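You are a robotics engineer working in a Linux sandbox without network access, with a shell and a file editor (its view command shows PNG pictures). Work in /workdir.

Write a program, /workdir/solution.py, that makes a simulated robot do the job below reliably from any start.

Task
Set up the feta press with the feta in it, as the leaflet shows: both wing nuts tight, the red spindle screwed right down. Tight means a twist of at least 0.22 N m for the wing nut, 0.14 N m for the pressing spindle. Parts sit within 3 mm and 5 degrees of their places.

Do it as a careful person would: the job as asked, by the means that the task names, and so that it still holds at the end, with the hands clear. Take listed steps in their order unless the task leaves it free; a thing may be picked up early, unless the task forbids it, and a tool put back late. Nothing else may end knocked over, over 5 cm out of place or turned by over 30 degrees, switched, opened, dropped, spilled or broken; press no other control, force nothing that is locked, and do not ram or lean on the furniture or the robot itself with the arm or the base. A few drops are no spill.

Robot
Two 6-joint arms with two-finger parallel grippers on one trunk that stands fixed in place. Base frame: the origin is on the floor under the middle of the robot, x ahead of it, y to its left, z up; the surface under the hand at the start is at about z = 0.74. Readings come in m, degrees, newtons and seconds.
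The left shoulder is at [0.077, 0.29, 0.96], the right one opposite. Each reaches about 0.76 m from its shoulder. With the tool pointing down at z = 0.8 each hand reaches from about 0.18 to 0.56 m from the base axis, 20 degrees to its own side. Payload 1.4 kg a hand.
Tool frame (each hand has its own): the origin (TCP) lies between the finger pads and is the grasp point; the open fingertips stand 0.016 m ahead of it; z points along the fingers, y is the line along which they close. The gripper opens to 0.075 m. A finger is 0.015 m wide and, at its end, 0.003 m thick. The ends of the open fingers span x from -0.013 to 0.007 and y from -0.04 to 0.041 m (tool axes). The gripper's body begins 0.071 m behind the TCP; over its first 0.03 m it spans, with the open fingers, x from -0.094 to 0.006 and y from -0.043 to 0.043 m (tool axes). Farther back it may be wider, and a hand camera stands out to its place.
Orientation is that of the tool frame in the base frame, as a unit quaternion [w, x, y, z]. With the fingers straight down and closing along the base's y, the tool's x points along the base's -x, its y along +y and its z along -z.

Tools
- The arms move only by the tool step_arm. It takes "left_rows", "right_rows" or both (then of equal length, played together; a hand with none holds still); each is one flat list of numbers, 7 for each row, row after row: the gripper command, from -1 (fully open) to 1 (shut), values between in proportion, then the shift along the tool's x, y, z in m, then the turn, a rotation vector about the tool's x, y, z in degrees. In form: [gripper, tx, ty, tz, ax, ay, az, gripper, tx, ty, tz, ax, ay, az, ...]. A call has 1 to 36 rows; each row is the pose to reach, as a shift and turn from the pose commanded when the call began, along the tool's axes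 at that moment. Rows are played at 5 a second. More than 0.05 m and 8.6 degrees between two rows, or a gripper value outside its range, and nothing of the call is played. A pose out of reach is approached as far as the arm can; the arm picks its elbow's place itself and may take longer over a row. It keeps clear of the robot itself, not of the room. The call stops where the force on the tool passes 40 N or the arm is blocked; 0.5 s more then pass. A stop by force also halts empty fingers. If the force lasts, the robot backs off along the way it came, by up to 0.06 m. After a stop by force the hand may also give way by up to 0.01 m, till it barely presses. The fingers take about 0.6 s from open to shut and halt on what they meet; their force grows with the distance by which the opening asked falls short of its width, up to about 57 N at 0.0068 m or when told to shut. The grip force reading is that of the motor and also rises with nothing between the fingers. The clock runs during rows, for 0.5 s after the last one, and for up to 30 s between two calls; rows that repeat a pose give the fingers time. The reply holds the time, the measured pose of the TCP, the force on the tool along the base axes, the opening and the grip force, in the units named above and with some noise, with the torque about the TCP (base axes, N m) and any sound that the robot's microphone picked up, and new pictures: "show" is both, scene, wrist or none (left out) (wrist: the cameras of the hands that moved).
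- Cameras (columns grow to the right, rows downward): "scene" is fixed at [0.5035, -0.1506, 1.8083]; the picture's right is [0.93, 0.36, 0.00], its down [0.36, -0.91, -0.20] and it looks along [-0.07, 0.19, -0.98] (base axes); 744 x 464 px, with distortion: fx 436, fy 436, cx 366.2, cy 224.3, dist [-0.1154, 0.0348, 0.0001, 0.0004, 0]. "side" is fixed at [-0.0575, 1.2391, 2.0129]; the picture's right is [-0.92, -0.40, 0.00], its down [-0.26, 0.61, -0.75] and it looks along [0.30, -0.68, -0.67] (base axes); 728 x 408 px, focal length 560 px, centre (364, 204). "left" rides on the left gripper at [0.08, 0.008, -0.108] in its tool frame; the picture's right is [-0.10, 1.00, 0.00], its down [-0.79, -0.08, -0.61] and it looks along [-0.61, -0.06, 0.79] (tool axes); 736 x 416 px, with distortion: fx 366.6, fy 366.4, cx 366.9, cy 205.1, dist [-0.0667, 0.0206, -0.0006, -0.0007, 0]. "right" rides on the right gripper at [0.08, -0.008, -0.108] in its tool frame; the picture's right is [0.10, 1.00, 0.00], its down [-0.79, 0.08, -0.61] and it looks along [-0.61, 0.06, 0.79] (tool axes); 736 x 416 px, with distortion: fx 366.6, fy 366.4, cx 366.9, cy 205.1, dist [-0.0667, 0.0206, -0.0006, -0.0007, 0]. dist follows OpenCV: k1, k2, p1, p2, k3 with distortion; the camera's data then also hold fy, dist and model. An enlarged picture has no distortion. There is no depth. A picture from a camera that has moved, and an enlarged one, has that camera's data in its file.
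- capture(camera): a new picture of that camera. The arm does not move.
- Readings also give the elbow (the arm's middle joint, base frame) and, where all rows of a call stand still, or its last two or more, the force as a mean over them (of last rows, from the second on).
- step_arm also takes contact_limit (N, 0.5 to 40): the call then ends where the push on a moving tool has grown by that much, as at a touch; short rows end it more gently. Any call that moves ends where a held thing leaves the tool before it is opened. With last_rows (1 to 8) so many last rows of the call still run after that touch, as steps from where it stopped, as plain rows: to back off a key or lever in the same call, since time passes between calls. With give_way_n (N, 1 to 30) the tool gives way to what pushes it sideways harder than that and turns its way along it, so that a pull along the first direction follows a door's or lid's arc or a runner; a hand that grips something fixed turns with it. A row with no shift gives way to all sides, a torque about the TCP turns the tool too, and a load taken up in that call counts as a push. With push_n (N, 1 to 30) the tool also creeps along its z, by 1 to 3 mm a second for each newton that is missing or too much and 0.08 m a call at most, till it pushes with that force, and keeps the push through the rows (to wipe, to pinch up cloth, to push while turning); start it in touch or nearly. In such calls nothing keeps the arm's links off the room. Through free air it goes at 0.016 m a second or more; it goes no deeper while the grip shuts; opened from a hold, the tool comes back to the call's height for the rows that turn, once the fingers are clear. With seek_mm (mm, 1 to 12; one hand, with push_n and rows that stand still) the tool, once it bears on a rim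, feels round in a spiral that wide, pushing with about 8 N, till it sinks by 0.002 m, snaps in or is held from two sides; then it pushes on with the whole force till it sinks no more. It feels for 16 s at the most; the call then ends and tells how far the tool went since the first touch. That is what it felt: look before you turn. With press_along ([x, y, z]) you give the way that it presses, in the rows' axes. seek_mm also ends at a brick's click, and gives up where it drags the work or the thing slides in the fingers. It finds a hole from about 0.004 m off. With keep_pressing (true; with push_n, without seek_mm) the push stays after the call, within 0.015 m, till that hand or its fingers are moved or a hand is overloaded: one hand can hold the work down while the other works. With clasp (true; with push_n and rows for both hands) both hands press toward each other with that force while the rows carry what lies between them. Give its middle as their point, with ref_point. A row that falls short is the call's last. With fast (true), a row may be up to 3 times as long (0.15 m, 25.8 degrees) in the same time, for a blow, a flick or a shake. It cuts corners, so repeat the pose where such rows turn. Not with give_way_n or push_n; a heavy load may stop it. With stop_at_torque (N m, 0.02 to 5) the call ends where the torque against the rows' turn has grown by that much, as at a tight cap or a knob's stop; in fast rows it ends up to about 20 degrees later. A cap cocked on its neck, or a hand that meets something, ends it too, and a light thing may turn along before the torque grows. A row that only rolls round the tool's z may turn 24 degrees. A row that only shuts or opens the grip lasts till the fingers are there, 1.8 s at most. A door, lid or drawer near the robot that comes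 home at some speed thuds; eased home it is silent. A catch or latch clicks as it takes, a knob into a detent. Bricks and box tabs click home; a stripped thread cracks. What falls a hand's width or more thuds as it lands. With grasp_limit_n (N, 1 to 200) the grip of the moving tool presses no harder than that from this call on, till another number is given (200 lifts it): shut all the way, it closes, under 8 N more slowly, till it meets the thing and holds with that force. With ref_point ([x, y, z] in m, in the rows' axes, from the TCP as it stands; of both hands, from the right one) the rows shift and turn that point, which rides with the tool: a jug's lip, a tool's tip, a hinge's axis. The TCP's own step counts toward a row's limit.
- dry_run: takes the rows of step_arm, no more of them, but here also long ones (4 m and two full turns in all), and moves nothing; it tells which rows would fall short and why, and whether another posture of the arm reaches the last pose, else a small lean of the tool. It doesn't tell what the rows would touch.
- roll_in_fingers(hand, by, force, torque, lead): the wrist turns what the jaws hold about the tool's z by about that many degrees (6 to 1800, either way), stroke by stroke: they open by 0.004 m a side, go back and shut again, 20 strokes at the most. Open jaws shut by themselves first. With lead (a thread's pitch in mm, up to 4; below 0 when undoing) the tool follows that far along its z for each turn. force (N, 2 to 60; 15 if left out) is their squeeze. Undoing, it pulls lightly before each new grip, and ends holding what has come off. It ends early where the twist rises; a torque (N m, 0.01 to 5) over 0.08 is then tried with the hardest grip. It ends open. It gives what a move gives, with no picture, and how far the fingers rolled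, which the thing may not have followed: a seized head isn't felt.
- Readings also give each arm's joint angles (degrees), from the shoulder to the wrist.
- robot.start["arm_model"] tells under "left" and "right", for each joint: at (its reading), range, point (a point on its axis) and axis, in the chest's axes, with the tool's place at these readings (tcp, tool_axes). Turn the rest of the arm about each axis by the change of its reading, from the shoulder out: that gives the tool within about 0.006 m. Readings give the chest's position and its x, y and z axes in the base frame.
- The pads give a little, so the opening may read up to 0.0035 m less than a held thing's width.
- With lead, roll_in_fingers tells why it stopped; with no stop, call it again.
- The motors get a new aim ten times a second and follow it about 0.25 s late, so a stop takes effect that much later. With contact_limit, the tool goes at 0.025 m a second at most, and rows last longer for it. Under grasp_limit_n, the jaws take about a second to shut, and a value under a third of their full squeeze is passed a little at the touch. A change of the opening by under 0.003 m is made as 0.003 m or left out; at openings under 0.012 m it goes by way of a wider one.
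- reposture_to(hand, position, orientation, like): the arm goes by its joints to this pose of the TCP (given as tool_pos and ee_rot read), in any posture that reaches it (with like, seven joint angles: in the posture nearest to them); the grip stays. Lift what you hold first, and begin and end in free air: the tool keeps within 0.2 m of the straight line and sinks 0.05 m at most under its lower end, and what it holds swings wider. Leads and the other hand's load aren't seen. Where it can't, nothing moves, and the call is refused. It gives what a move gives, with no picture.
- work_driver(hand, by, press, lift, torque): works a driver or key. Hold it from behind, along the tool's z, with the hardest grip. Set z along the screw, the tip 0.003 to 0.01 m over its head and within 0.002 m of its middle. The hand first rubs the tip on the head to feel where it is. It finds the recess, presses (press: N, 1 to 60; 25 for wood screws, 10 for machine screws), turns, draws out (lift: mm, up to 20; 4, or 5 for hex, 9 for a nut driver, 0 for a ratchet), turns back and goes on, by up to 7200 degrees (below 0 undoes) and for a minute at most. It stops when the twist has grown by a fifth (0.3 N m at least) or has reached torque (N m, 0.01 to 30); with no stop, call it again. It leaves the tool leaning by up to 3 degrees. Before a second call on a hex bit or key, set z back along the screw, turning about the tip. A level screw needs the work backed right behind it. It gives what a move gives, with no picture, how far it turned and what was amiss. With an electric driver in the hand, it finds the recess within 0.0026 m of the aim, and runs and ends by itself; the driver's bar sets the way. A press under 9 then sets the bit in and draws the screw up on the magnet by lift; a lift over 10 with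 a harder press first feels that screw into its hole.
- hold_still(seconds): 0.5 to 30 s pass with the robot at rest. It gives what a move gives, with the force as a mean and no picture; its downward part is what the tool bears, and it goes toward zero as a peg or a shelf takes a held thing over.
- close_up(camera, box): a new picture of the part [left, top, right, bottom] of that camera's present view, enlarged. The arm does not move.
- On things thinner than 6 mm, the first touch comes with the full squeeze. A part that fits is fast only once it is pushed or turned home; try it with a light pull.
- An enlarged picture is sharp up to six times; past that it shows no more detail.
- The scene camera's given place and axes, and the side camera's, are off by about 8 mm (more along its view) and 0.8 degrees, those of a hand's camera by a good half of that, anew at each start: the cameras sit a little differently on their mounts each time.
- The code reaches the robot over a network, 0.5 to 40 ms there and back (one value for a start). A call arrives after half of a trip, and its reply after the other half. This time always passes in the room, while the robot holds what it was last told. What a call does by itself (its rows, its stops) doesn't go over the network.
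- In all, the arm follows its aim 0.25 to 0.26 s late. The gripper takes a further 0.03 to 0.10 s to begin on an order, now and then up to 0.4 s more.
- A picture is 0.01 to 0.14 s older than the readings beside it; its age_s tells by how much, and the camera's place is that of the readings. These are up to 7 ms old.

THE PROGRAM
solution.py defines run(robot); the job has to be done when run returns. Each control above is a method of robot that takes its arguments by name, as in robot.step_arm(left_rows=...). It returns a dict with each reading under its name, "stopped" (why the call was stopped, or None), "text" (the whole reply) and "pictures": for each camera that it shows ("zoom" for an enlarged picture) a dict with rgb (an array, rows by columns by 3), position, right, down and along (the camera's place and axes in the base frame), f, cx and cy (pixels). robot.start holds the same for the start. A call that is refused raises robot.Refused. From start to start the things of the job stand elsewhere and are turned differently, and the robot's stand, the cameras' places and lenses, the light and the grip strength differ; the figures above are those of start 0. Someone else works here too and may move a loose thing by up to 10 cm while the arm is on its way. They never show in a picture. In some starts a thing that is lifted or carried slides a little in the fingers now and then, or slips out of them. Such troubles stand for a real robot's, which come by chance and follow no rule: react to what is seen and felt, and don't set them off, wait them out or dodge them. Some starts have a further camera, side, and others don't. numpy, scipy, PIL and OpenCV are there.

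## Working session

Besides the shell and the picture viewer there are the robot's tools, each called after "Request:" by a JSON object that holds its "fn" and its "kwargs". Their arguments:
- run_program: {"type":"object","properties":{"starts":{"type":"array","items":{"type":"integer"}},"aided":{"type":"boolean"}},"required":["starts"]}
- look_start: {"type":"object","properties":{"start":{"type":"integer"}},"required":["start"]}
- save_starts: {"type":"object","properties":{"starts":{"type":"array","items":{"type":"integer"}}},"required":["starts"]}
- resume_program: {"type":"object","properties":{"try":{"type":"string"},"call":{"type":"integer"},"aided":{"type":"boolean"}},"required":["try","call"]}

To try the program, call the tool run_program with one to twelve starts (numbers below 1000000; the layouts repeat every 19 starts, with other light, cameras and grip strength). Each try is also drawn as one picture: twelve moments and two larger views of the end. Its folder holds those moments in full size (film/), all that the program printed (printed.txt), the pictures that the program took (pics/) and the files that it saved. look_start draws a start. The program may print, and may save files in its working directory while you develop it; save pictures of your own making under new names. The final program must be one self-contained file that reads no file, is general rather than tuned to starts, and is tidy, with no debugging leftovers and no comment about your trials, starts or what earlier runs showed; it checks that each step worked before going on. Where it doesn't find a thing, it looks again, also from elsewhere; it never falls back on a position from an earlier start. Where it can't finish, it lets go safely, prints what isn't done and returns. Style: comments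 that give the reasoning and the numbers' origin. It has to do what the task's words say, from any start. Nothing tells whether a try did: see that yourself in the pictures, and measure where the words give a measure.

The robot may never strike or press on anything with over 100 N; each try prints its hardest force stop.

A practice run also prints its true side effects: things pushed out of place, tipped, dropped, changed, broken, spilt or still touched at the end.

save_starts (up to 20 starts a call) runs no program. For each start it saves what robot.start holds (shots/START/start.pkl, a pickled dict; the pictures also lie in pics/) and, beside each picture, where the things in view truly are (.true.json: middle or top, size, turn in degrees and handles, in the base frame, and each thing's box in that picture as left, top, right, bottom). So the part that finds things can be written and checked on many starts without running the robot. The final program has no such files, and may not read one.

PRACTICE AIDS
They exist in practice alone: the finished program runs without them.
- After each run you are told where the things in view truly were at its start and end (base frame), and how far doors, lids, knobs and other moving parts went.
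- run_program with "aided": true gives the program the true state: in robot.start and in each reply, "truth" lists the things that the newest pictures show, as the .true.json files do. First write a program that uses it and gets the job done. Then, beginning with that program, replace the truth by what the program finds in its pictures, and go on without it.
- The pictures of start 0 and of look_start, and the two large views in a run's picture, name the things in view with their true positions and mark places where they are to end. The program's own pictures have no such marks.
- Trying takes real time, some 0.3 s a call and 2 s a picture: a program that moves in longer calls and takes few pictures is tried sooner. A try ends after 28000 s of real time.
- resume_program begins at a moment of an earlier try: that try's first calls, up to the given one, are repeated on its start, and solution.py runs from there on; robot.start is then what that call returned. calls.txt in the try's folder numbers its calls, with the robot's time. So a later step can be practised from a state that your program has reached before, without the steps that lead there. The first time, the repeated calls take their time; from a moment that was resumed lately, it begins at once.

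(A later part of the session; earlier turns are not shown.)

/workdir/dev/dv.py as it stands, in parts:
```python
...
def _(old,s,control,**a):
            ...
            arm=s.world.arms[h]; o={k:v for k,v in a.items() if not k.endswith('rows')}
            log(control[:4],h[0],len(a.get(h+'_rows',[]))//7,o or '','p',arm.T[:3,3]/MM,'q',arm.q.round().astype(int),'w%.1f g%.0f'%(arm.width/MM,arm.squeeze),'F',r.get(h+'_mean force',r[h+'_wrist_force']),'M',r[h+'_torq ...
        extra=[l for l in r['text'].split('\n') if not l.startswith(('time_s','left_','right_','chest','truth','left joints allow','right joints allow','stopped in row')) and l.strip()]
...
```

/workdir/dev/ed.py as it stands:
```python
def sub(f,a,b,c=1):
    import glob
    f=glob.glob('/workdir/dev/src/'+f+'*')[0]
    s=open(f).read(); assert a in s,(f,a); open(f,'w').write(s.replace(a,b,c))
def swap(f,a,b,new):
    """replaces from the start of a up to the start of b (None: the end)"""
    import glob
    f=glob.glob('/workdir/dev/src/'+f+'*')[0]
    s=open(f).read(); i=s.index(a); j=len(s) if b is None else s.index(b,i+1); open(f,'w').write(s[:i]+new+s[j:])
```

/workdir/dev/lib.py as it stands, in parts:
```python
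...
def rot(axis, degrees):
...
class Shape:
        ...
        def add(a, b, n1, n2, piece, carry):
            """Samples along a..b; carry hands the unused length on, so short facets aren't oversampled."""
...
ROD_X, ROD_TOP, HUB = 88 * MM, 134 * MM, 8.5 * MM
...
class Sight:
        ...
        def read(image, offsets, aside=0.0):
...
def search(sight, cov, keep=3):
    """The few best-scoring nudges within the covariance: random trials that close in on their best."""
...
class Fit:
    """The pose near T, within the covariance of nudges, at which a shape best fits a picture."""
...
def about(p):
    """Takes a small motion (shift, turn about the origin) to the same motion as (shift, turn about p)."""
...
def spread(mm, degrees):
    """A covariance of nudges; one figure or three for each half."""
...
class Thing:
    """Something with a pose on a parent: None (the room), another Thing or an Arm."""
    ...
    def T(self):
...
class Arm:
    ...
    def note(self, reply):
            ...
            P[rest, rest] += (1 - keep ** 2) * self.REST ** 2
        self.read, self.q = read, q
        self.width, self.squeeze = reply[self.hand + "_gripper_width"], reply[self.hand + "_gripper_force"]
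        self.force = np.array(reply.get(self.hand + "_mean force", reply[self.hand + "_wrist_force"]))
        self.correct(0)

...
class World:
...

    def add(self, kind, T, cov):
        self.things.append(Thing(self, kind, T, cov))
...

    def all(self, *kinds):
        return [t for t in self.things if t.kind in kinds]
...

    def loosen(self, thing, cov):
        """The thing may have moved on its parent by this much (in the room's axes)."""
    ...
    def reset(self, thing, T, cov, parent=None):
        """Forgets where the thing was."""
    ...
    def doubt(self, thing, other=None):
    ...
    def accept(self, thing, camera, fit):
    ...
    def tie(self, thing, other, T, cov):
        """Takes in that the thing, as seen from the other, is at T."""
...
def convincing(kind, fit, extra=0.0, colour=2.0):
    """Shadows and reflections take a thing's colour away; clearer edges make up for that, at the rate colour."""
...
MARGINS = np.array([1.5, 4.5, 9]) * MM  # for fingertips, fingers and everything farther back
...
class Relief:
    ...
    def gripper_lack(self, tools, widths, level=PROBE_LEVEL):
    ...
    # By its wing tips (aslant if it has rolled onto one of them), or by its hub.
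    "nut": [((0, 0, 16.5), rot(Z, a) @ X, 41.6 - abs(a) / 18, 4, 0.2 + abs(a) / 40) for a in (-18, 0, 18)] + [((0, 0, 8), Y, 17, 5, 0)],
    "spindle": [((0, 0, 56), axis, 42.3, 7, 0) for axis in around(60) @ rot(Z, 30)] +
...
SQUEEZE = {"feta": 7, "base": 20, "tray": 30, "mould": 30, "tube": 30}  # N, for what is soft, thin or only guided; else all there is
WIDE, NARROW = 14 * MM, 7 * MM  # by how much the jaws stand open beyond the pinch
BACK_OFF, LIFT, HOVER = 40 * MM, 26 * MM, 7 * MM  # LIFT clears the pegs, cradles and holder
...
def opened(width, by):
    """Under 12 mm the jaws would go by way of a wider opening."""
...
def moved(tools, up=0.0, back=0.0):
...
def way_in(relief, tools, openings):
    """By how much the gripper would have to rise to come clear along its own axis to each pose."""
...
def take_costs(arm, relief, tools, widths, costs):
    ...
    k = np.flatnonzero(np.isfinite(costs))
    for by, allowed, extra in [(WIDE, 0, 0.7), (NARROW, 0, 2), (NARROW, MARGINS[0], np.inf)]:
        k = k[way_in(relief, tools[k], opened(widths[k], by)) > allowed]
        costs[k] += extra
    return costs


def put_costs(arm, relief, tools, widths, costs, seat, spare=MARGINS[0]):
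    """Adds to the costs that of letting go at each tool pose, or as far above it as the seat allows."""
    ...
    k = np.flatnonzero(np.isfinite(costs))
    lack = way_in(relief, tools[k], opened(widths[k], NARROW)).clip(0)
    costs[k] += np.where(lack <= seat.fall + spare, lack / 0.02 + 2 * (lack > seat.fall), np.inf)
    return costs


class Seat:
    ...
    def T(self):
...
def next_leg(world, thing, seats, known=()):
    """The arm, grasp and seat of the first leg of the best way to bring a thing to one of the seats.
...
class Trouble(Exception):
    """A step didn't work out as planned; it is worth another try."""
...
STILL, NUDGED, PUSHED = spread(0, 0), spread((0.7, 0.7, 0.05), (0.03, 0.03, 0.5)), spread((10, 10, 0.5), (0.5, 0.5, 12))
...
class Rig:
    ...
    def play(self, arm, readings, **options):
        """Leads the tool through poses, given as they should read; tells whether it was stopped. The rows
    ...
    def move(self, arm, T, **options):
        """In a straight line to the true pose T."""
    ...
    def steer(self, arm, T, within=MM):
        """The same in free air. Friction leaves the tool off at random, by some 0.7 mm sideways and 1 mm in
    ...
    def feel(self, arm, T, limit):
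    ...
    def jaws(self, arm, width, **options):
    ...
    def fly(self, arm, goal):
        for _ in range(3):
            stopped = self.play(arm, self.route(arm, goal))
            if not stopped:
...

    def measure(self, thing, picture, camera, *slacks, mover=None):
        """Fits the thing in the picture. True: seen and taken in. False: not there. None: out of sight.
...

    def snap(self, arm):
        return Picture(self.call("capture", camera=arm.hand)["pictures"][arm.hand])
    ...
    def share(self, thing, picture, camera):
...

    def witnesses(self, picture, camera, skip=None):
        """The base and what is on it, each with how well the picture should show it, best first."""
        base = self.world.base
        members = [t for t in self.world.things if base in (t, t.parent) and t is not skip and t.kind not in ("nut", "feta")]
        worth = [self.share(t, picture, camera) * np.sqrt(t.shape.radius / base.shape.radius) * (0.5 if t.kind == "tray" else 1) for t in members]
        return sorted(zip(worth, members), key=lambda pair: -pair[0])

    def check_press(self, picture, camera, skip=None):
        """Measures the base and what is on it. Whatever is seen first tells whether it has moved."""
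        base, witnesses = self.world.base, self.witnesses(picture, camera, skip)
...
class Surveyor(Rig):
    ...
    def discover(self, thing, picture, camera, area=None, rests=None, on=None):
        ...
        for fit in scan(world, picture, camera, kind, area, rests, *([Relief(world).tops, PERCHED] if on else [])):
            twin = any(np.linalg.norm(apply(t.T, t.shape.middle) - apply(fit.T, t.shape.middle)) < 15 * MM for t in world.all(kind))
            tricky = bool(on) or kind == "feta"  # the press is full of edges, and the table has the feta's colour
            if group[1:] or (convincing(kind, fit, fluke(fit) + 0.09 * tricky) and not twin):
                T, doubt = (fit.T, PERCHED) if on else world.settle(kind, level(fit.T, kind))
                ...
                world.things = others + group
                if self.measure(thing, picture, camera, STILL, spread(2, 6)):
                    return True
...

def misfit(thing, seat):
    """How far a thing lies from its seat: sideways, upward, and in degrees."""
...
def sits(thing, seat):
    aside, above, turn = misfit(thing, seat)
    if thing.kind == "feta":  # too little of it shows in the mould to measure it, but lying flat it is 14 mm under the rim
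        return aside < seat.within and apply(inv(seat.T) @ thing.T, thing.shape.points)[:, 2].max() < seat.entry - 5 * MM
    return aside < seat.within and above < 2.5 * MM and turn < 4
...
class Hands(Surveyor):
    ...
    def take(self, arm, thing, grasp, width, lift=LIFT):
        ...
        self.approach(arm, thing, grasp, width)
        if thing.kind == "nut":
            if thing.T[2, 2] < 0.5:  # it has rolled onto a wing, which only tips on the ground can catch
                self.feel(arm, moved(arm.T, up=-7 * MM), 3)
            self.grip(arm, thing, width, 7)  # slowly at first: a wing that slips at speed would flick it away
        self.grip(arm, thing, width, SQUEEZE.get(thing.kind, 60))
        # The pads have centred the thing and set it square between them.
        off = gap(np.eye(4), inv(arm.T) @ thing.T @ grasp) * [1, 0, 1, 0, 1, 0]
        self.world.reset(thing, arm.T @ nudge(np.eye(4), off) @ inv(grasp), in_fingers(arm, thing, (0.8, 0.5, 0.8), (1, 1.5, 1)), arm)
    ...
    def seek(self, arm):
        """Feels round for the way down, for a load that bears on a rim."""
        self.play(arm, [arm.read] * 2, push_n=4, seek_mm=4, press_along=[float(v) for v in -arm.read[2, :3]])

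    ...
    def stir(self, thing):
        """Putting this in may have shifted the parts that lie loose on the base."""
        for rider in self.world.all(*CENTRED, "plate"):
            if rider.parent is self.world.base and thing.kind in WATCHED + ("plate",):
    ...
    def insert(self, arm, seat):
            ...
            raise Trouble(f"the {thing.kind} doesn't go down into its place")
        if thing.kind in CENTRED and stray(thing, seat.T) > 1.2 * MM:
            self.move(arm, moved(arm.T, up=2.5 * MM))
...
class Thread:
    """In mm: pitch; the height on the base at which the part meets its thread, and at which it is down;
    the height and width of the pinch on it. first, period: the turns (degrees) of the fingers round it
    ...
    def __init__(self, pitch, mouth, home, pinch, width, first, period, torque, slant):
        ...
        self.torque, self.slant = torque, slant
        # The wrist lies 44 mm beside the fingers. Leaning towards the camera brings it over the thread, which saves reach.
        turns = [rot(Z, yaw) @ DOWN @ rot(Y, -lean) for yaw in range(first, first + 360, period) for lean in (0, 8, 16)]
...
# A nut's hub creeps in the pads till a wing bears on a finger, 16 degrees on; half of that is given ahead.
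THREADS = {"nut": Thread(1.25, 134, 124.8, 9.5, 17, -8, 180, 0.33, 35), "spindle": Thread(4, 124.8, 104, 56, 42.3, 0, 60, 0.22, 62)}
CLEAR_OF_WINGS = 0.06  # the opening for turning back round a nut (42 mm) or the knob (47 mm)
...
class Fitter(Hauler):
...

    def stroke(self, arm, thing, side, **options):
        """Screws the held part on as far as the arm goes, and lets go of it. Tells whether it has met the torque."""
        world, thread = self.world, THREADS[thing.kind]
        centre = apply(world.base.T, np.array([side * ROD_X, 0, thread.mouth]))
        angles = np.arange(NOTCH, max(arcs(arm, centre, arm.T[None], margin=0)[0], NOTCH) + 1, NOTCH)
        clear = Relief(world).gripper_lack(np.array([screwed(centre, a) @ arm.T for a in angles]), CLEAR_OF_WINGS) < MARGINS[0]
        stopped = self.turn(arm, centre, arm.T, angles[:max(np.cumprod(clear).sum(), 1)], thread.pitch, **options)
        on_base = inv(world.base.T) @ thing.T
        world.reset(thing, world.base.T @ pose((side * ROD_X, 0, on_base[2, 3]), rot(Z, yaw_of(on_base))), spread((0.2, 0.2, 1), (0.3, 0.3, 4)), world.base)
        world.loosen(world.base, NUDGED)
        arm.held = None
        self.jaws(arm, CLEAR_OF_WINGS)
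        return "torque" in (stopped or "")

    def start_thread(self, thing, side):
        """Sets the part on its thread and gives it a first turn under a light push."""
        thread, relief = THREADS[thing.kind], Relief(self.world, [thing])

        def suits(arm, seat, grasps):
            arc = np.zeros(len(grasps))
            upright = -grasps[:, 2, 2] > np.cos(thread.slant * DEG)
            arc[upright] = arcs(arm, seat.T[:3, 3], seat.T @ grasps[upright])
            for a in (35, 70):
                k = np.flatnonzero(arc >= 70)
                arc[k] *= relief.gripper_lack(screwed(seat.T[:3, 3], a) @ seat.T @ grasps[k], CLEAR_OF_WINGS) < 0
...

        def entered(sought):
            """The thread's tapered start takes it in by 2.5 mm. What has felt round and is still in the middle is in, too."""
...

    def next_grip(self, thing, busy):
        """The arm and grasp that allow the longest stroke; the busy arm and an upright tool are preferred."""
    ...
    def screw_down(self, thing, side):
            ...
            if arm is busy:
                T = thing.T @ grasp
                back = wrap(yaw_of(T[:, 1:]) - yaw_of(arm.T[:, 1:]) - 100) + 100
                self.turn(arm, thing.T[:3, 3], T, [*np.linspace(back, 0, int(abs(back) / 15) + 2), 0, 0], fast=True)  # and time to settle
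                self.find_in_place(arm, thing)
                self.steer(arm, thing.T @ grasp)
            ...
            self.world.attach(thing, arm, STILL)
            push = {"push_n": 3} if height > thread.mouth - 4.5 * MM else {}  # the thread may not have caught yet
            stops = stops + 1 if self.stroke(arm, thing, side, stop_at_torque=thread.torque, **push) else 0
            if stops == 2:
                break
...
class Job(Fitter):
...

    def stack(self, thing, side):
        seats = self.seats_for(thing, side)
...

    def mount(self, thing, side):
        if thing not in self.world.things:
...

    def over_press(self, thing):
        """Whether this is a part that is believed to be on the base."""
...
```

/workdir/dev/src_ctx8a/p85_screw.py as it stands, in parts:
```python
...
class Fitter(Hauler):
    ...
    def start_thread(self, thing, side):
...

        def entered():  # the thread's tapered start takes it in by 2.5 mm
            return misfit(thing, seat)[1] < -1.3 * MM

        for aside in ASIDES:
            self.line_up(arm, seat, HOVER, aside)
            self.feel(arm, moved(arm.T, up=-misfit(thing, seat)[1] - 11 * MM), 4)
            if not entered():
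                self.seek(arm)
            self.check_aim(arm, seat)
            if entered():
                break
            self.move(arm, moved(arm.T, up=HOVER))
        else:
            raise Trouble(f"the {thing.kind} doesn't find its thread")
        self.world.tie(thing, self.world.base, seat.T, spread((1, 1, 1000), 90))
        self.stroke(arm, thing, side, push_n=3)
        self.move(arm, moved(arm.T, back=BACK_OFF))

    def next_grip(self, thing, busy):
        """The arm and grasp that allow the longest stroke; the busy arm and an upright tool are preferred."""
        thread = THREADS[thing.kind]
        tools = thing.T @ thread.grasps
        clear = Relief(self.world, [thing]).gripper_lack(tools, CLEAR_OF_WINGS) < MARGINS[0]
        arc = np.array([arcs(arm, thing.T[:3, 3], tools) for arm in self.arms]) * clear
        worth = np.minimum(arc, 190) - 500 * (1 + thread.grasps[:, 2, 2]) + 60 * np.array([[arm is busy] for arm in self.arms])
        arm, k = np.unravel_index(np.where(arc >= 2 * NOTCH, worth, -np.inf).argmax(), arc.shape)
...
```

```bash
cd /workdir; python3 /tmp/th.py nut | cut -c1-200 | tail -40
```

```text
035_start71 aim 1.6,0.5,-1.3 seek3 lean 13 | 203° z134.2 | 154° z133.9 | 189° z134.3 | 183° z133.1 
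035_start73 aim 0.3,-0.4,-1.9 seek0 lean 1 | 192° z129.5 | 187° z129.5 | 180° z129.1 | 174° z128.9 
035_start74 aim -0.2,0.4,-1.4 seek0 lean 16 | 156° z130.2 | 88° z131.2 | 180° z129.7 | 174° z129.6 
035_start74 aim 0.1,-0.4,-2.8 seek0 lean 0 | 192° z130.6 | 187° z129.7 | 175° z129.4 | 174° z128.8 
037_start78 aim 0.3,-0.2,-1.6 seek0 lean 2 | 190° z130.7 | 186° z129.9 | 174° z129.6 | 173° z128.7 
037_start78 aim -0.3,0.1,-2.6 seek0 lean 8 | 169° z131.1 | 169° z130.2 | 176° z130.1 | 169° z130.0 
037_start80 aim -0.2,-0.4,-2.8 seek0 lean 24 | 153° z130.9 | 111° z131.5 | 166° z130.5 | 173° z129.7 
037_start80 aim 0.9,-0.4,-1.9 seek0 lean 8 | 180° z130.5 | 163° z129.9 | 181° z129.5 | 174° z129.3 
037_start83 aim 0.5,-0.4,-1.9 seek0 lean 8 | 164° z130.9 | 169° z129.1 | 181° z129.5 | 181° z129.1 
037_start83 aim -0.2,-0.5,-2.3 seek0 lean 16 | 164° z130.6 | 101° z131.0 | 175° z130.0 | 176° z129.3 
037_start84 aim -2.8,12.6,-10.3 seek0 lean 1 | 191° z125.5 | 180° z128.9 | 179° z128.7 | 180° z128.9 
037_start84 aim 0.1,-0.2,-2.4 seek0 lean 1 | 169° z130.2 | 158° z129.5 | 174° z129.2 | 167° z128.5 
037_start85 aim 0.6,0.9,-1.4 seek0 lean 7 | 163° z131.5 | 163° z131.1 | 180° z130.4 | 180° z130.1 
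037_start85 aim -0.3,-0.4,-2.4 seek0 lean 1 | 172° z131.0 | 158° z130.8 | 164° z129.9 | 168° z129.3 
037_start87 aim 0.5,-0.1,-1.6 seek0 lean 23 | 180° z129.6 | 98° z129.6 | 174° z130.7 | 181° z130.1 
037_start87 aim -0.3,-0.1,-2.3 seek0 lean 1 | 191° z130.7 | 169° z130.2 | 179° z129.6 | 173° z128.9 
037_start89 aim 0.4,-1.4,-1.5 seek0 lean 15 | 150° z131.1 | 182° z129.5 | 181° z129.8 | 181° z129.0 
037_start89 aim 0.2,-0.2,-2.1 seek0 lean 8 | 184° z130.9 | 166° z131.0 | 164° z129.9 | 170° z129.6 
037_start90 aim 0.5,-1.1,-2.3 seek0 lean 1 | 170° z131.3 | 160° z131.1 | 170° z131.1 | 175° z130.1 
037_start90 aim 1.2,0.4,-1.5 seek0 lean 7 | 145° z131.0 | 170° z130.1 | 188° z130.4 | 181° z129.3 
037_start92 aim 0.3,0.2,-2.1 seek0 lean 16 | 186° z129.9 | 169° z129.7 | 180° z129.6 | 175° z128.2 
037_start92 aim -0.3,-0.1,-1.9 seek0 lean 1 | 184° z131.3 | 105° z130.3 | 174° z130.2 | 168° z129.7 
38_start100 aim 0.8,-0.3,-2.3 seek0 lean 1 | 191° z130.4 | 174° z130.5 | 180° z130.4 | 180° z129.6 
38_start100 aim -0.3,0.6,-1.8 seek0 lean 7 | 169° z132.0 | 165° z131.6 | 175° z130.7 | 181° z129.6 
38_start101 aim 0.6,0.2,-1.9 seek1 lean 14 | 142° z130.3 | 100° z130.8 | 188° z129.9 | 187° z129.4 
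38_start101 aim 0.2,-0.,-1.9 seek0 lean 31 | 196° z131.0 | 96° z131.5 | 171° z131.1 | 170° z130.6 
38_start105 aim 0.1,-0.8,-2. seek0 lean 7 | 163° z131.8 | 163° z130.9 | 181° z130.1 | 181° z128.9 
38_start105 aim 0.6,0.1,-2.2 seek0 lean 0 | 191° z131.3 | 169° z130.9 | 180° z130.1 | 174° z129.9 
38_start107 aim 0.6,0.2,-2.2 seek0 lean 7 | 140° z130.7 | 170° z130.8 | 175° z129.9 | 181° z129.2 
38_start107 aim 0.6,0.5,-2. seek0 lean 15 | 186° z131.7 | 164° z131.6 | 169° z131.4 | 162° z130.5 
38_start110 aim 0.3,-0.1,-2.3 seek0 lean 0 | 176° z130.6 | 158° z131.0 | 170° z129.5 | 176° z129.4 
38_start110 aim 0.3,-0.2,-1.5 seek0 lean 15 | 168° z130.3 | 169° z131.3 | 186° z130.0 | 187° z129.2 
038_start94 aim 0.3,0.,-1.8 seek0 lean 8 | 169° z131.1 | 163° z129.6 | 175° z129.1 | 169° z128.9 
038_start94 aim 0.2,0.1,-1.6 seek0 lean 2 | 187° z131.9 | 184° z131.4 | 172° z130.0 | 172° z129.5 
038_start95 aim -0.7,-1.3,-2.6 seek0 lean 17 | 165° z130.3 | 187° z128.6 | 174° z128.3 | 174° z128.8 
038_start95 aim -0.2,-1.1,-1.6 seek0 lean 1 | 193° z130.7 | 181° z129.9 | 174° z129.2 | 180° z129.0 
038_start96 aim -0.1,0.2,-2. seek1 lean 13 | 173° z131.2 | 176° z130.7 | 181° z130.3 | 182° z129.7 
038_start96 aim -0.5,-0.5,-1.3 seek0 lean 16 | 168° z130.2 | 175° z130.1 | 175° z129.7 | 181° z129.1 
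038_start98 aim 0.,0.,-2.4 seek0 lean 1 | 191° z130.5 | 163° z130.3 | 174° z129.6 | 180° z128.3 
038_start98 aim -0.1,0.4,-1.9 seek0 lean 15 | 193° z130.5 | 167° z130.7 | 179° z129.7 | 173° z129.1 
```

```bash
cd /workdir/dev; cp -r src src_bak_ctx11; export PYTHONPATH=.:$PYTHONPATH; cat > /tmp/e.py <<'EOF'
from ed import *
# 1
swap('p60','    for by, allowed, extra in [(WIDE, 0, 0.7)','    return costs\n\n\ndef put_costs','''    lack = way_in(relief, tools[k], opened(widths[k], NARROW))
    costs[k] += np.select([lack > MARGINS[0], lack > 0], [np.inf, 2.7])
    k = k[lack <= 0]
    costs[k] += 0.7 * (way_in(relief, tools[k], opened(widths[k], WIDE)) > 0)
''')
sub('p60','0.2 + abs(a) / 40) for a in (-18, 0, 18)','0.2 + abs(a) / 18) for a in (-18, 0, 18)')
# 2
swap('p40','    def add(self, kind, T, cov):','    def all(self','')
sub('p40','''    def loosen(self, thing, cov):''','''    def is_twin(self, thing, T):
        """Whether the thing, if it were at T, would be just another sight of the second nut or tube."""
        middle = thing.shape.middle
        return any(t is not thing and np.linalg.norm(apply(t.T, middle) - apply(T, middle)) < 15 * MM for t in self.all(thing.kind))

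    def loosen(self, thing, cov):''')
sub('p40','''        self.read, self.q = read, q
        self.width, self.squeeze = reply[self.hand + "_gripper_width"], reply[self.hand + "_gripper_force"]
        self.force = np.array(reply.get(self.hand + "_mean force", reply[self.hand + "_wrist_force"]))
''','''        self.read, self.q, self.width = read, q, reply[self.hand + "_gripper_width"]
''')
swap('p70','    def measure(self','    def snap(self','''    def measure(self, thing, picture, camera, *slacks, mover=None, within=None):
        """Fits the thing in the picture. True: seen and taken in. False: not there. None: out of sight.
        slacks: by how much it, or the mover that it rides on, may have moved, likeliest first; a later one
        has to fit clearly better. within: narrows the search."""
        world, mover, best = self.world, mover or thing, None
        blockers, lever = world.blockers(thing, camera), about(thing.T[:3, 3] - mover.T[:3, 3])
        for k, slack in enumerate(slacks or [STILL]):
            cov = 2 * (world.doubt(thing, camera) + lever @ slack @ lever.T)  # wide, since the filter tends to be too sure
            if within is not None:
                cov = np.linalg.inv(np.linalg.inv(cov) + np.linalg.inv(within))
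            fit = Fit(picture, camera.T, thing.shape, thing.T, cov, blockers)
            if not fit.in_view:
                return None
            merit = fit.support + 0.4 * min(fit.tint, 0.75) - (0.05 + 3 / len(fit.sight.edge)) * k  # few edges are easily fitted by chance
            if convincing(thing.kind, fit, 0.06 if k else -0.06, 0.35) and not world.is_twin(thing, fit.T) and (best is None or merit > best[0]):
                best = merit, fit, slack
        if best is None:
            return False
        world.loosen(mover, best[2])
        world.accept(thing, camera, best[1])
        return True

''')
sub('p70','''            twin = any(np.linalg.norm(apply(t.T, t.shape.middle) - apply(fit.T, t.shape.middle)) < 15 * MM for t in world.all(kind))
''','')
sub('p70','and not twin):','and not world.is_twin(thing, fit.T)):')
sub('p70','if self.measure(thing, picture, camera, STILL, spread(2, 6)):','if self.measure(thing, picture, camera, STILL, spread(2, 6), within=spread(7, 12)):')
# 3
swap('p70','    def witnesses(self','    def check_press','''    def witnesses(self, picture, camera, skip=None):
        """The base and what shows clearly on it, each with how well the picture should show it, best first.
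        The tray is see-through, and the mould hides most of the drain plate and of what is put into it."""
        group = self.world.group(self.world.base)
        kinds = "base", "mould" if any(t.kind == "mould" for t in group) else "drain", "tube", "bar", "spindle"
        worths = [(self.share(t, picture, camera) * np.sqrt(t.shape.radius / group[0].shape.radius), t) for t in group if t.kind in kinds and t is not skip]
        return sorted(worths, key=lambda pair: -pair[0])

''')
sub('p80','for rider in self.world.all(*CENTRED, "plate"):','for rider in self.world.all("drain", "mould"):')
# 4
swap('p90','        if thing.kind == "feta":\n            self.world.reset(thing, seat.T','    def mount(self','''        self.bed(thing, seat)

''')
sub('p90','    def stack(self, thing, side):','''    def bed(self, thing, seat):
        """Notes that what sits in its seat is level and at that seat's height, which pictures tell least well."""
        off = gap(seat.T, thing.T) * [1, 1, 0, 0, 0, 1] * (thing.kind not in ("feta", "tube"))
        self.world.reset(thing, nudge(seat.T, off), spread((0.6, 0.6, 0.3), (0.2, 0.2, 0.5)), self.world.base)

    def stack(self, thing, side):''')
# 5
sub('p80','if thing.kind in CENTRED and stray(thing, seat.T) > 1.2 * MM:','if thing.kind in WATCHED and stray(thing, seat.T) > (2 if soft else 1.2) * MM:')
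# 6
swap('p90','        for _ in range(3):\n            leg = misfit(mould','    def over_press','''
        def astray():
            return misfit(mould, seat)[0] > 1.3 * MM

        for _ in range(3):
            leg = (astray() or isinstance(mould.parent, Arm)) and next_leg(self.world, mould, [seat])
            if not leg:
                break
            arm, grasp, width, _ = leg
            if not arm.held:
                self.stir(mould)
                self.look_over_press(arm)
                if not astray():
                    break
                self.take(arm, mould, grasp, width, lift=3 * MM)
            self.steer(arm, moved(seat.T @ inv(mould.local), up=1.5 * MM), 0.5 * MM)
            self.release(arm, seat)
            self.bed(mould, seat)

''')
# 8
sub('p80','''        if thing.kind == "nut":
            if thing.T[2, 2] < 0.5:  # it has rolled onto a wing, which only tips on the ground can catch
                self.feel(arm, moved(arm.T, up=-7 * MM), 3)
            self.grip(arm, thing, width, 7)  # slowly at first: a wing that slips at speed would flick it away
        self.grip(arm, thing, width, SQUEEZE.get(thing.kind, 60))
''','''        lying = thing.kind == "nut" and thing.T[2, 2] < 0.5
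        if lying:  # it has rolled onto a wing, which only tips on the ground can catch
            self.feel(arm, moved(arm.T, up=-7 * MM), 3)
        if thing.kind == "nut":  # slowly and gently: a wing that slips at speed would flick it away
            self.grip(arm, thing, width, 7)
        if not lying:
            self.grip(arm, thing, width, SQUEEZE.get(thing.kind, 60))
''')
EOF
python3 /tmp/e.py && sed -i "s/(arm.width\/MM,arm.squeeze)/(arm.width\/MM,r[h+'_gripper_force'])/" dv.py && grep -n "squeeze\|\.force" src/*.py dv.py; grep -n "\.add(" src/*.py *.py | grep -v "^lib" | head; sed -n 1,79p src/p00_head.py
cat > /workdir/solution.py <<'EOF'
import numpy as np
def run(robot):
    print(robot.start['left_tool_pos'])
    rows=[]
    for a in range(1,9): rows+=[-1,0,0,0,0,0,3*a]
    try:
        r=robot.step_arm(left_rows=rows,push_n=3,press_along=[0.8,0,0.6],stop_at_torque=0.3)
        print(r['text'][:900])
    except robot.Refused as e: print('refused',e)
EOF
```

```text
src/p60_plan.py:33:        self.add(TRUNK, np.eye(4))
src/p60_plan.py:36:                self.add(thing.shape, thing.T)
mkworld.py:10:        if kind in ('base','green board','white board'): w.add(kind,pose((*o['centre'][:2],TABLE),rot(Z,o['yaw'])),LYING)
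mkworld.py:11:        elif 'leaflet' in o['name']: w.add('leaflet',pose((*o['centre'][:2],TABLE),rot(Z,o['yaw']+90)),LYING)
mkworld.py:17:            T=shifted(w.settle(kind,T)[0],2*MM*Z*(kind=='bar')); t=w.add(kind,T,LYING)
mkworld.py:18:            if kind=='tube': w.add('peg',T,LYING)
mkworld.py:19:            if kind=='bar': w.add('cradle',T,LYING)
mkworld.py:20:            if kind=='spindle' and o['tilt']<45: w.add('holder',T,LYING)
t_scan.py:29:            if i<n: w.add(kind,f.T,spread(1,1))
"""Sets up the feta press as its leaflet shows."""
import functools
import itertools

import cv2
import numpy as np
from scipy.spatial import ConvexHull
from scipy.spatial.transform import Rotation

MM = 0.001
DEG = np.pi / 180
HANDS = ("left", "right")
X, Y, Z = np.eye(3)


# --------------------------------------------------------------------------------------
# Poses
# --------------------------------------------------------------------------------------
def rot(axis, degrees):
    return Rotation.from_rotvec(np.asarray(axis, float) * degrees * DEG).as_matrix()


def pose(p=(0, 0, 0), R=None):
    T = np.eye(4)
    T[:3, 3] = p
    if R is not None:
        T[:3, :3] = R
    return T


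def inv(T):
    return pose(-T[:3, :3].T @ T[:3, 3], T[:3, :3].T)


def apply(T, points):
    return points @ T[:3, :3].T + T[:3, 3]


def unit(v):
    return v / np.maximum(np.linalg.norm(v, axis=-1, keepdims=True), 1e-12)


def rotvec(R):
    return Rotation.from_matrix(R).as_rotvec()


def nudge(T, d):
    """T shifted by d[:3] and turned about its own origin by d[3:], both along the outer axes."""
    return pose(T[:3, 3] + d[:3], Rotation.from_rotvec(d[3:]).as_matrix() @ T[:3, :3])


def gap(A, B):
    """The d for which nudge(A, d) is B."""
    return np.r_[B[:3, 3] - A[:3, 3], rotvec(B[:3, :3] @ A[:3, :3].T)]


def shifted(T, by):
    return pose(T[:3, 3] + by, T[:3, :3])


def yaw_of(T):
    return np.arctan2(T[1, 0], T[0, 0]) / DEG


def angle_between(a, b):
    return np.arccos(np.clip(np.dot(unit(a), unit(b)), -1, 1)) / DEG


def wrap(degrees, period=360.0):
    return (degrees + period / 2) % period - period / 2


def skew(v):
    return np.array([[0, -v[2], v[1]], [v[2], 0, -v[0]], [-v[1], v[0], 0]])


DOWN = np.diag([-1.0, 1.0, -1.0])  # fingers down, closing along y, camera towards the robot
```

Request:
{"fn": "run_program", "kwargs": {"starts": [0], "aided": true}}

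```text
start 0: the program ran to its end; ended at 2 s after 1 calls; force stops 0; side effects: none; picture: runs/039_start0/film.png
truly, at the start (base frame, m): press base middle [0.544, 0.073, 0.807], turned 174.0 degrees; drip tray middle [0.62, 0.324, 0.761], turned -80.0 degrees; drain plate middle [0.5, 0.304, 0.766], turned -80.0 degrees; cheese mould middle [0.36, 0.324, 0.779], turned 87.0 degrees; feta block middle [0.544, -0.147, 0.772], turned -89.0 degrees; pressing plate middle [0.381, -0.139, 0.767], turned 13.0 degrees; cross bar middle [0.63, -0.196, 0.769], turned -89.0 degrees; spacer tube middle [0.439, 0.425, 0.795], turned -80.0 degrees; spacer tube middle [0.538, 0.442, 0.795], turned -80.0 degrees; wing nut middle [0.472, -0.279, 0.76], turned 38.0 degrees; wing nut middle [0.408, -0.292, 0.76], turned 7.0 degrees; pressing spindle middle [0.571, -0.251, 0.783], turned -123.0 degrees; green prep board middle [0.51, -0.197, 0.757], turned -89.0 degrees; white prep board middle [0.504, 0.34, 0.753], turned -80.0 degrees
truly, at the end (base frame, m): press base middle [0.544, 0.073, 0.807], turned 174.0 degrees; drip tray middle [0.62, 0.324, 0.761], turned -80.0 degrees; drain plate middle [0.5, 0.304, 0.766], turned -80.0 degrees; cheese mould middle [0.36, 0.324, 0.779], turned 87.0 degrees; feta block middle [0.544, -0.147, 0.772], turned -89.0 degrees; pressing plate middle [0.381, -0.139, 0.767], turned 13.0 degrees; cross bar middle [0.63, -0.196, 0.769], turned -89.0 degrees; spacer tube middle [0.439, 0.425, 0.795], turned -80.0 degrees; spacer tube middle [0.538, 0.442, 0.795], turned -80.0 degrees; wing nut middle [0.472, -0.279, 0.76], turned 38.0 degrees; wing nut middle [0.408, -0.292, 0.76], turned 7.0 degrees; pressing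 spindle middle [0.571, -0.251, 0.783], turned -123.0 degrees; green prep board middle [0.51, -0.197, 0.757], turned -89.0 degrees; white prep board middle [0.504, 0.34, 0.753], turned -80.0 degrees
[0.3057, 0.1347, 0.9664]
time_s: 2.2
left_tool_pos: [0.2875, 0.1391, 0.9517]
left_ee_rot: [0.001, 0.206, 0.978, -0.004]
left_wrist_force: [2.2, -0.8, 0.4]
left_torque: [0.01, 0.02, -0.01]
left_gripper_width: 0.075
left_gripper_force: 0.0
left_joint angles: [33.5, 10.9, 0.0, 99.0, 69.8, 89.7, 9.7]
left_elbow: [0.118, 0.2609, 1.2189]
right_tool_pos: [0.3154, -0.1087, 0.9669]
right_ee_rot: [-0.001, -0.002, 1.0, -0.001]
right_wrist_force: [2.1, -0.6, 0.1]
right_torque: [-0.01, 0.02, 0.03]
right_gripper_width: 0.075
right_gripper_force: 0.1
right_joint angles: [32.6, 18.5, 0.0, 85.9, 75.7, 90.0, 32.3]
right_elbow: [0.1482, -0.2438, 1.21]
left joints allow a turn about the tool's z of: [130.0, -110.0]
chest position: [-0.0001, -0.0003, 0.9599]
chest axes: [[1.0, 0.0, 0.0], [0.0, 1.0, 0.0], [0.0, 0.0, 1.0]]
```

```bash
cd /workdir/dev; export PYTHONPATH=.:$PYTHONPATH; cat > /tmp/e.py <<'EOF'
from ed import *
swap('p85','    """In mm: pitch;','        # The wrist lies','''    """In mm: pitch; the height on the base at which the part meets its thread; how far the thread's tapered
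    start takes it in; the height at which it is down; the height and width of the pinch on it. first, period:
    the turns (degrees) of the fingers round it at which they fit. torque: where to stop (N m). slant: the
    most that the tool may lean as it is set on."""

    def __init__(self, pitch, mouth, taper, home, pinch, width, first, period, torque, slant):
        self.pitch, self.mouth, self.taper, self.home, self.width = np.array([pitch, mouth, taper, home, width]) * MM
        self.torque, self.slant = torque, slant
''')
sub('p85','Thread(1.25, 134, 124.8, 9.5','Thread(1.25, 134, 2.5, 124.8, 9.5')
sub('p85','Thread(4, 124.8, 104, 56','Thread(4, 124.8, 4.2, 104, 56')
swap('p85','    def stroke(self','    def start_thread','''    def stroke(self, arm, thing, side, **options):
        """Screws the held part on as far as the arm goes. Tells whether it has met the torque."""
        thread = THREADS[thing.kind]
        centre = apply(self.world.base.T, side * ROD_X * X)
        angles = np.arange(NOTCH, max(arcs(arm, centre, arm.T[None], margin=0)[0], NOTCH) + 1, NOTCH)
        clear = Relief(self.world).gripper_lack(np.array([screwed(centre, a) @ arm.T for a in angles]), CLEAR_OF_WINGS) < MARGINS[0]
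        stopped = self.turn(arm, centre, arm.T, angles[:max(np.cumprod(clear).sum(), 1)], thread.pitch, **options)
        self.world.loosen(self.world.base, NUDGED)
        return "torque" in (stopped or "")

    def leave_on_thread(self, arm, thing, side):
        """Opens the jaws far enough to turn back round the part."""
        base = self.world.base
        on_base = inv(base.T) @ thing.T
        self.world.reset(thing, base.T @ pose((side * ROD_X, 0, on_base[2, 3]), rot(Z, yaw_of(on_base))), spread((0.2, 0.2, 1), (0.3, 0.3, 4)), base)
        arm.held = None
        self.jaws(arm, CLEAR_OF_WINGS)

    def turn_back(self, arm, centre, T, **options):
        """Anticlockwise to the pose T, with time to settle there."""
        back = wrap(yaw_of(T[:, 1:]) - yaw_of(arm.T[:, 1:]) - 100) + 100
        self.turn(arm, centre, T, [*np.linspace(back, 0, int(abs(back) / (15 if options else NOTCH)) + 2), 0, 0], **options)

''')
swap('p85','        def entered(sought):','    def next_grip','''        def entered():
            aside, above, _ = misfit(thing, seat)
            return aside < 5 * MM and above < 1.1 * MM - thread.taper

        for aside in ASIDES:
            self.line_up(arm, seat, HOVER, aside)
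            self.feel(arm, moved(arm.T, up=-misfit(thing, seat)[1] - 11 * MM), 4)
            sought = not entered()
            if sought:
                self.seek(arm)
            self.check_aim(arm, seat)
            if entered() or (sought and max(misfit(thing, seat)[:2]) < 1.3 * MM):  # turning shakes in what stands in the middle
                start = arm.T
                self.world.tie(thing, self.world.base, seat.T, spread((1, 1, 1000), 90))
                self.stroke(arm, thing, side, **downward(arm, 3))
                self.check_aim(arm, seat)
                if entered():  # else it would topple when let go
                    self.leave_on_thread(arm, thing, side)
                    self.move(arm, moved(arm.T, back=BACK_OFF))
                    return
                self.turn_back(arm, seat.T[:3, 3], start)
            self.move(arm, moved(arm.T, up=HOVER))
        raise Trouble(f"the {thing.kind} doesn't find its thread")

''')
sub('p85','''                T = thing.T @ grasp
                back = wrap(yaw_of(T[:, 1:]) - yaw_of(arm.T[:, 1:]) - 100) + 100
                self.turn(arm, thing.T[:3, 3], T, [*np.linspace(back, 0, int(abs(back) / 15) + 2), 0, 0], fast=True)  # and time to settle
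''','''                self.turn_back(arm, thing.T[:3, 3], thing.T @ grasp, fast=True)
''')
sub('p85','''push = {"push_n": 3} if height > thread.mouth - 4.5 * MM else {}  # the thread may not have caught yet
            stops = stops + 1 if self.stroke(arm, thing, side, stop_at_torque=thread.torque, **push) else 0
''','''push = downward(arm, 3) if height > thread.mouth - thread.taper - 2 * MM else {}  # the thread may not have caught yet
            stops = stops + 1 if self.stroke(arm, thing, side, stop_at_torque=thread.torque, **push) else 0
            self.leave_on_thread(arm, thing, side)
''')
sub('p80','''self.play(arm, [arm.read] * 2, push_n=4, seek_mm=4, press_along=[float(v) for v in -arm.read[2, :3]])''','''self.play(arm, [arm.read] * 2, seek_mm=4, **downward(arm, 4))''')
sub('p80','''def misfit(thing, seat):''','''def downward(arm, newtons):
    """The options for a push straight down, however the tool leans."""
    return {"push_n": newtons, "press_along": [float(v) for v in -arm.read[2, :3]]}


def misfit(thing, seat):''')
EOF
python3 /tmp/e.py && ./mk.sh && python3 -c "import lib, dv" && sed -n 30,110p src/p85*.py
python3 - <<'EOF'
s=open('/workdir/dev/mkworld.py').read()
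s=s.replace('w.add(','add(w,')
s=s.replace('def ','def add(w,kind,T,cov):\n    w.things.append(Thing(w,kind,T,cov)); return w.things[-1]\ndef ',1)
open('/workdir/dev/mkworld.py','w').write(s)
EOF
cat mkworld.py | head -12
```

```text
def arcs(arm, centre, tools, margin=4):
    """By how many degrees the arm can screw on from each tool pose; below zero, it can't get there."""
    free = leeway(arm.aims(np.array([screwed(centre, NOTCH * k) @ tools for k in range(35)]))) > margin
    return NOTCH * (np.cumprod(free, 0).sum(0) - 1)


class Fitter(Hauler):
    def turn(self, arm, centre, T, angles, pitch=0.0, **options):
        """Leads the tool through T, screwed on by each of the angles."""
        readings = [forward(arm.hand, arm.aim(screwed(centre, a, pitch * a / 360) @ T))[0] for a in angles]
        return self.play(arm, readings + readings[-1:], **options)

    def stroke(self, arm, thing, side, **options):
        """Screws the held part on as far as the arm goes. Tells whether it has met the torque."""
        thread = THREADS[thing.kind]
        centre = apply(self.world.base.T, side * ROD_X * X)
        angles = np.arange(NOTCH, max(arcs(arm, centre, arm.T[None], margin=0)[0], NOTCH) + 1, NOTCH)
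        clear = Relief(self.world).gripper_lack(np.array([screwed(centre, a) @ arm.T for a in angles]), CLEAR_OF_WINGS) < MARGINS[0]
        stopped = self.turn(arm, centre, arm.T, angles[:max(np.cumprod(clear).sum(), 1)], thread.pitch, **options)
        self.world.loosen(self.world.base, NUDGED)
        return "torque" in (stopped or "")

    def leave_on_thread(self, arm, thing, side):
        """Opens the jaws far enough to turn back round the part."""
        base = self.world.base
        on_base = inv(base.T) @ thing.T
        self.world.reset(thing, base.T @ pose((side * ROD_X, 0, on_base[2, 3]), rot(Z, yaw_of(on_base))), spread((0.2, 0.2, 1), (0.3, 0.3, 4)), base)
        arm.held = None
        self.jaws(arm, CLEAR_OF_WINGS)

    def turn_back(self, arm, centre, T, **options):
        """Anticlockwise to the pose T, with time to settle there."""
        back = wrap(yaw_of(T[:, 1:]) - yaw_of(arm.T[:, 1:]) - 100) + 100
        self.turn(arm, centre, T, [*np.linspace(back, 0, int(abs(back) / (15 if options else NOTCH)) + 2), 0, 0], **options)

    def start_thread(self, thing, side):
        """Sets the part on its thread and gives it a first turn under a light push."""
        thread, relief = THREADS[thing.kind], Relief(self.world, [thing])

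        def suits(arm, seat, grasps):
            arc = np.zeros(len(grasps))
            upright = -grasps[:, 2, 2] > np.cos(thread.slant * DEG)
            arc[upright] = arcs(arm, seat.T[:3, 3], seat.T @ grasps[upright])
            for a in (35, 70):
                k = np.flatnonzero(arc >= 70)
                arc[k] *= relief.gripper_lack(screwed(seat.T[:3, 3], a) @ seat.T @ grasps[k], CLEAR_OF_WINGS) < 0
            return np.where(arc >= 70, (np.maximum(180 - arc, 0) / 90) ** 2, np.inf)

        seats = [Seat(self.world.base, pose((side * ROD_X, 0, thread.mouth), rot(Z, yaw)), suits=suits) for yaw in range(0, 360, 15)]
        arm, seat = self.fetch(thing, seats)

        def entered():
            aside, above, _ = misfit(thing, seat)
            return aside < 5 * MM and above < 1.1 * MM - thread.taper

        for aside in ASIDES:
            self.line_up(arm, seat, HOVER, aside)
            self.feel(arm, moved(arm.T, up=-misfit(thing, seat)[1] - 11 * MM), 4)
            sought = not entered()
            if sought:
                self.seek(arm)
            self.check_aim(arm, seat)
            if entered() or (sought and max(misfit(thing, seat)[:2]) < 1.3 * MM):  # turning shakes in what stands in the middle
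                start = arm.T
                self.world.tie(thing, self.world.base, seat.T, spread((1, 1, 1000), 90))
                self.stroke(arm, thing, side, **downward(arm, 3))
                self.check_aim(arm, seat)
                if entered():  # else it would topple when let go
                    self.leave_on_thread(arm, thing, side)
                    self.move(arm, moved(arm.T, back=BACK_OFF))
                    return
                self.turn_back(arm, seat.T[:3, 3], start)
            self.move(arm, moved(arm.T, up=HOVER))
        raise Trouble(f"the {thing.kind} doesn't find its thread")

    def next_grip(self, thing, busy):
        """The arm and grasp that allow the longest stroke; the busy arm and an upright tool are preferred."""
        thread = THREADS[thing.kind]
        tools = thing.T @ thread.grasps
from off import *
from tru import truth
from dv import KIND
def add(w,kind,T,cov):
    w.things.append(Thing(w,kind,T,cov)); return w.things[-1]
def mkworld(k):
    st=pickle.load(open(f'/workdir/shots/{k%19}/start.pkl','rb')); w=World(st)
    ts=truth(k)
    if not any(o['name']=='green prep board' for o in ts): ts.append(dict(name='green prep board',centre=[0.49,-0.09,0.757],yaw=-90,size=[0,0,0]))
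    for o in ts:
        kind=KIND.get(o['name'])
        if kind in ('base','green board','white board'): add(w,kind,pose((*o['centre'][:2],TABLE),rot(Z,o['yaw'])),LYING)
```

```bash
cd /workdir/dev; export PYTHONPATH=.:$PYTHONPATH; cat > /tmp/e.py <<'EOF'
from ed import *
swap('p85','    def turn_back(self','    def start_thread','''    def turn_back(self, arm, centre, T):
        """Anticlockwise to the pose T, with time to settle there."""
        back = wrap(yaw_of(T[:, 1:]) - yaw_of(arm.T[:, 1:]) - 100) + 100
        self.turn(arm, centre, T, [*np.linspace(back, 0, int(abs(back) / 15) + 2), 0, 0], fast=not arm.held)

''')
sub('p85','thing.T @ grasp, fast=True)','thing.T @ grasp)')
sub('p85','''                self.stroke(arm, thing, side, **downward(arm, 3))
                self.check_aim(arm, seat)
''','''                with contextlib.suppress(Lost):  # the readings will have to do: what has caught mustn't be carried off
                    self.stroke(arm, thing, side, **downward(arm, 3))
                    self.check_aim(arm, seat)
''')
sub('p00','import functools','import contextlib\nimport functools')
EOF
python3 /tmp/e.py && ./mk.sh && python3 -c "import lib, dv" && cp stub.py ../solution.py; grep -n '"fast"\|fast' src/*.py; time python3 t_plan.py "[0]" "[0,1,6,9]" 2>&1 | tail -20
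```

```text
src/p70_rig.py:61:                n = max(int(np.ceil(rows_apart(last, readings[0]) / (3 if options.get("fast") else 1) - 0.05)), 1)
src/p85_screw.py:65:        self.turn(arm, centre, T, [*np.linspace(back, 0, int(abs(back) / 15) + 2), 0, 0], fast=not arm.held)
0 0 drag0.449 tra:l15 dra:l0 mou:l0 fet:r30 pla:l15 tub:l0 tub:l15 bar:rl15 nut:rrl0 nut:rl15 spi:r30 75s
1 0 drag0.481 drag0.422 tra:l15 dra:l0 mou:l0 fet:rl0 pla:l30 tub:l15 tub:l15 bar:r24 nut:rrl8 nut:rl8 spi:r45 58s
6 0 drag0.446 tra:ll15 dra:l0 mou:l0 fet:rl0 pla:l0 tub:l0 tub:l30 bar:rl15 nut:rrl0 nut:rl22 spi:r45 71s
9 0 drag0.425 tra:ll15 dra:l0 mou:l0 fet:rl0 pla:r30 tub:l15 tub:l30 bar:rl15 nut:rl0 nut:ll0 spi:rl60 62s
real	4m28.789s
user	4m33.266s
sys	0m0.618s
```

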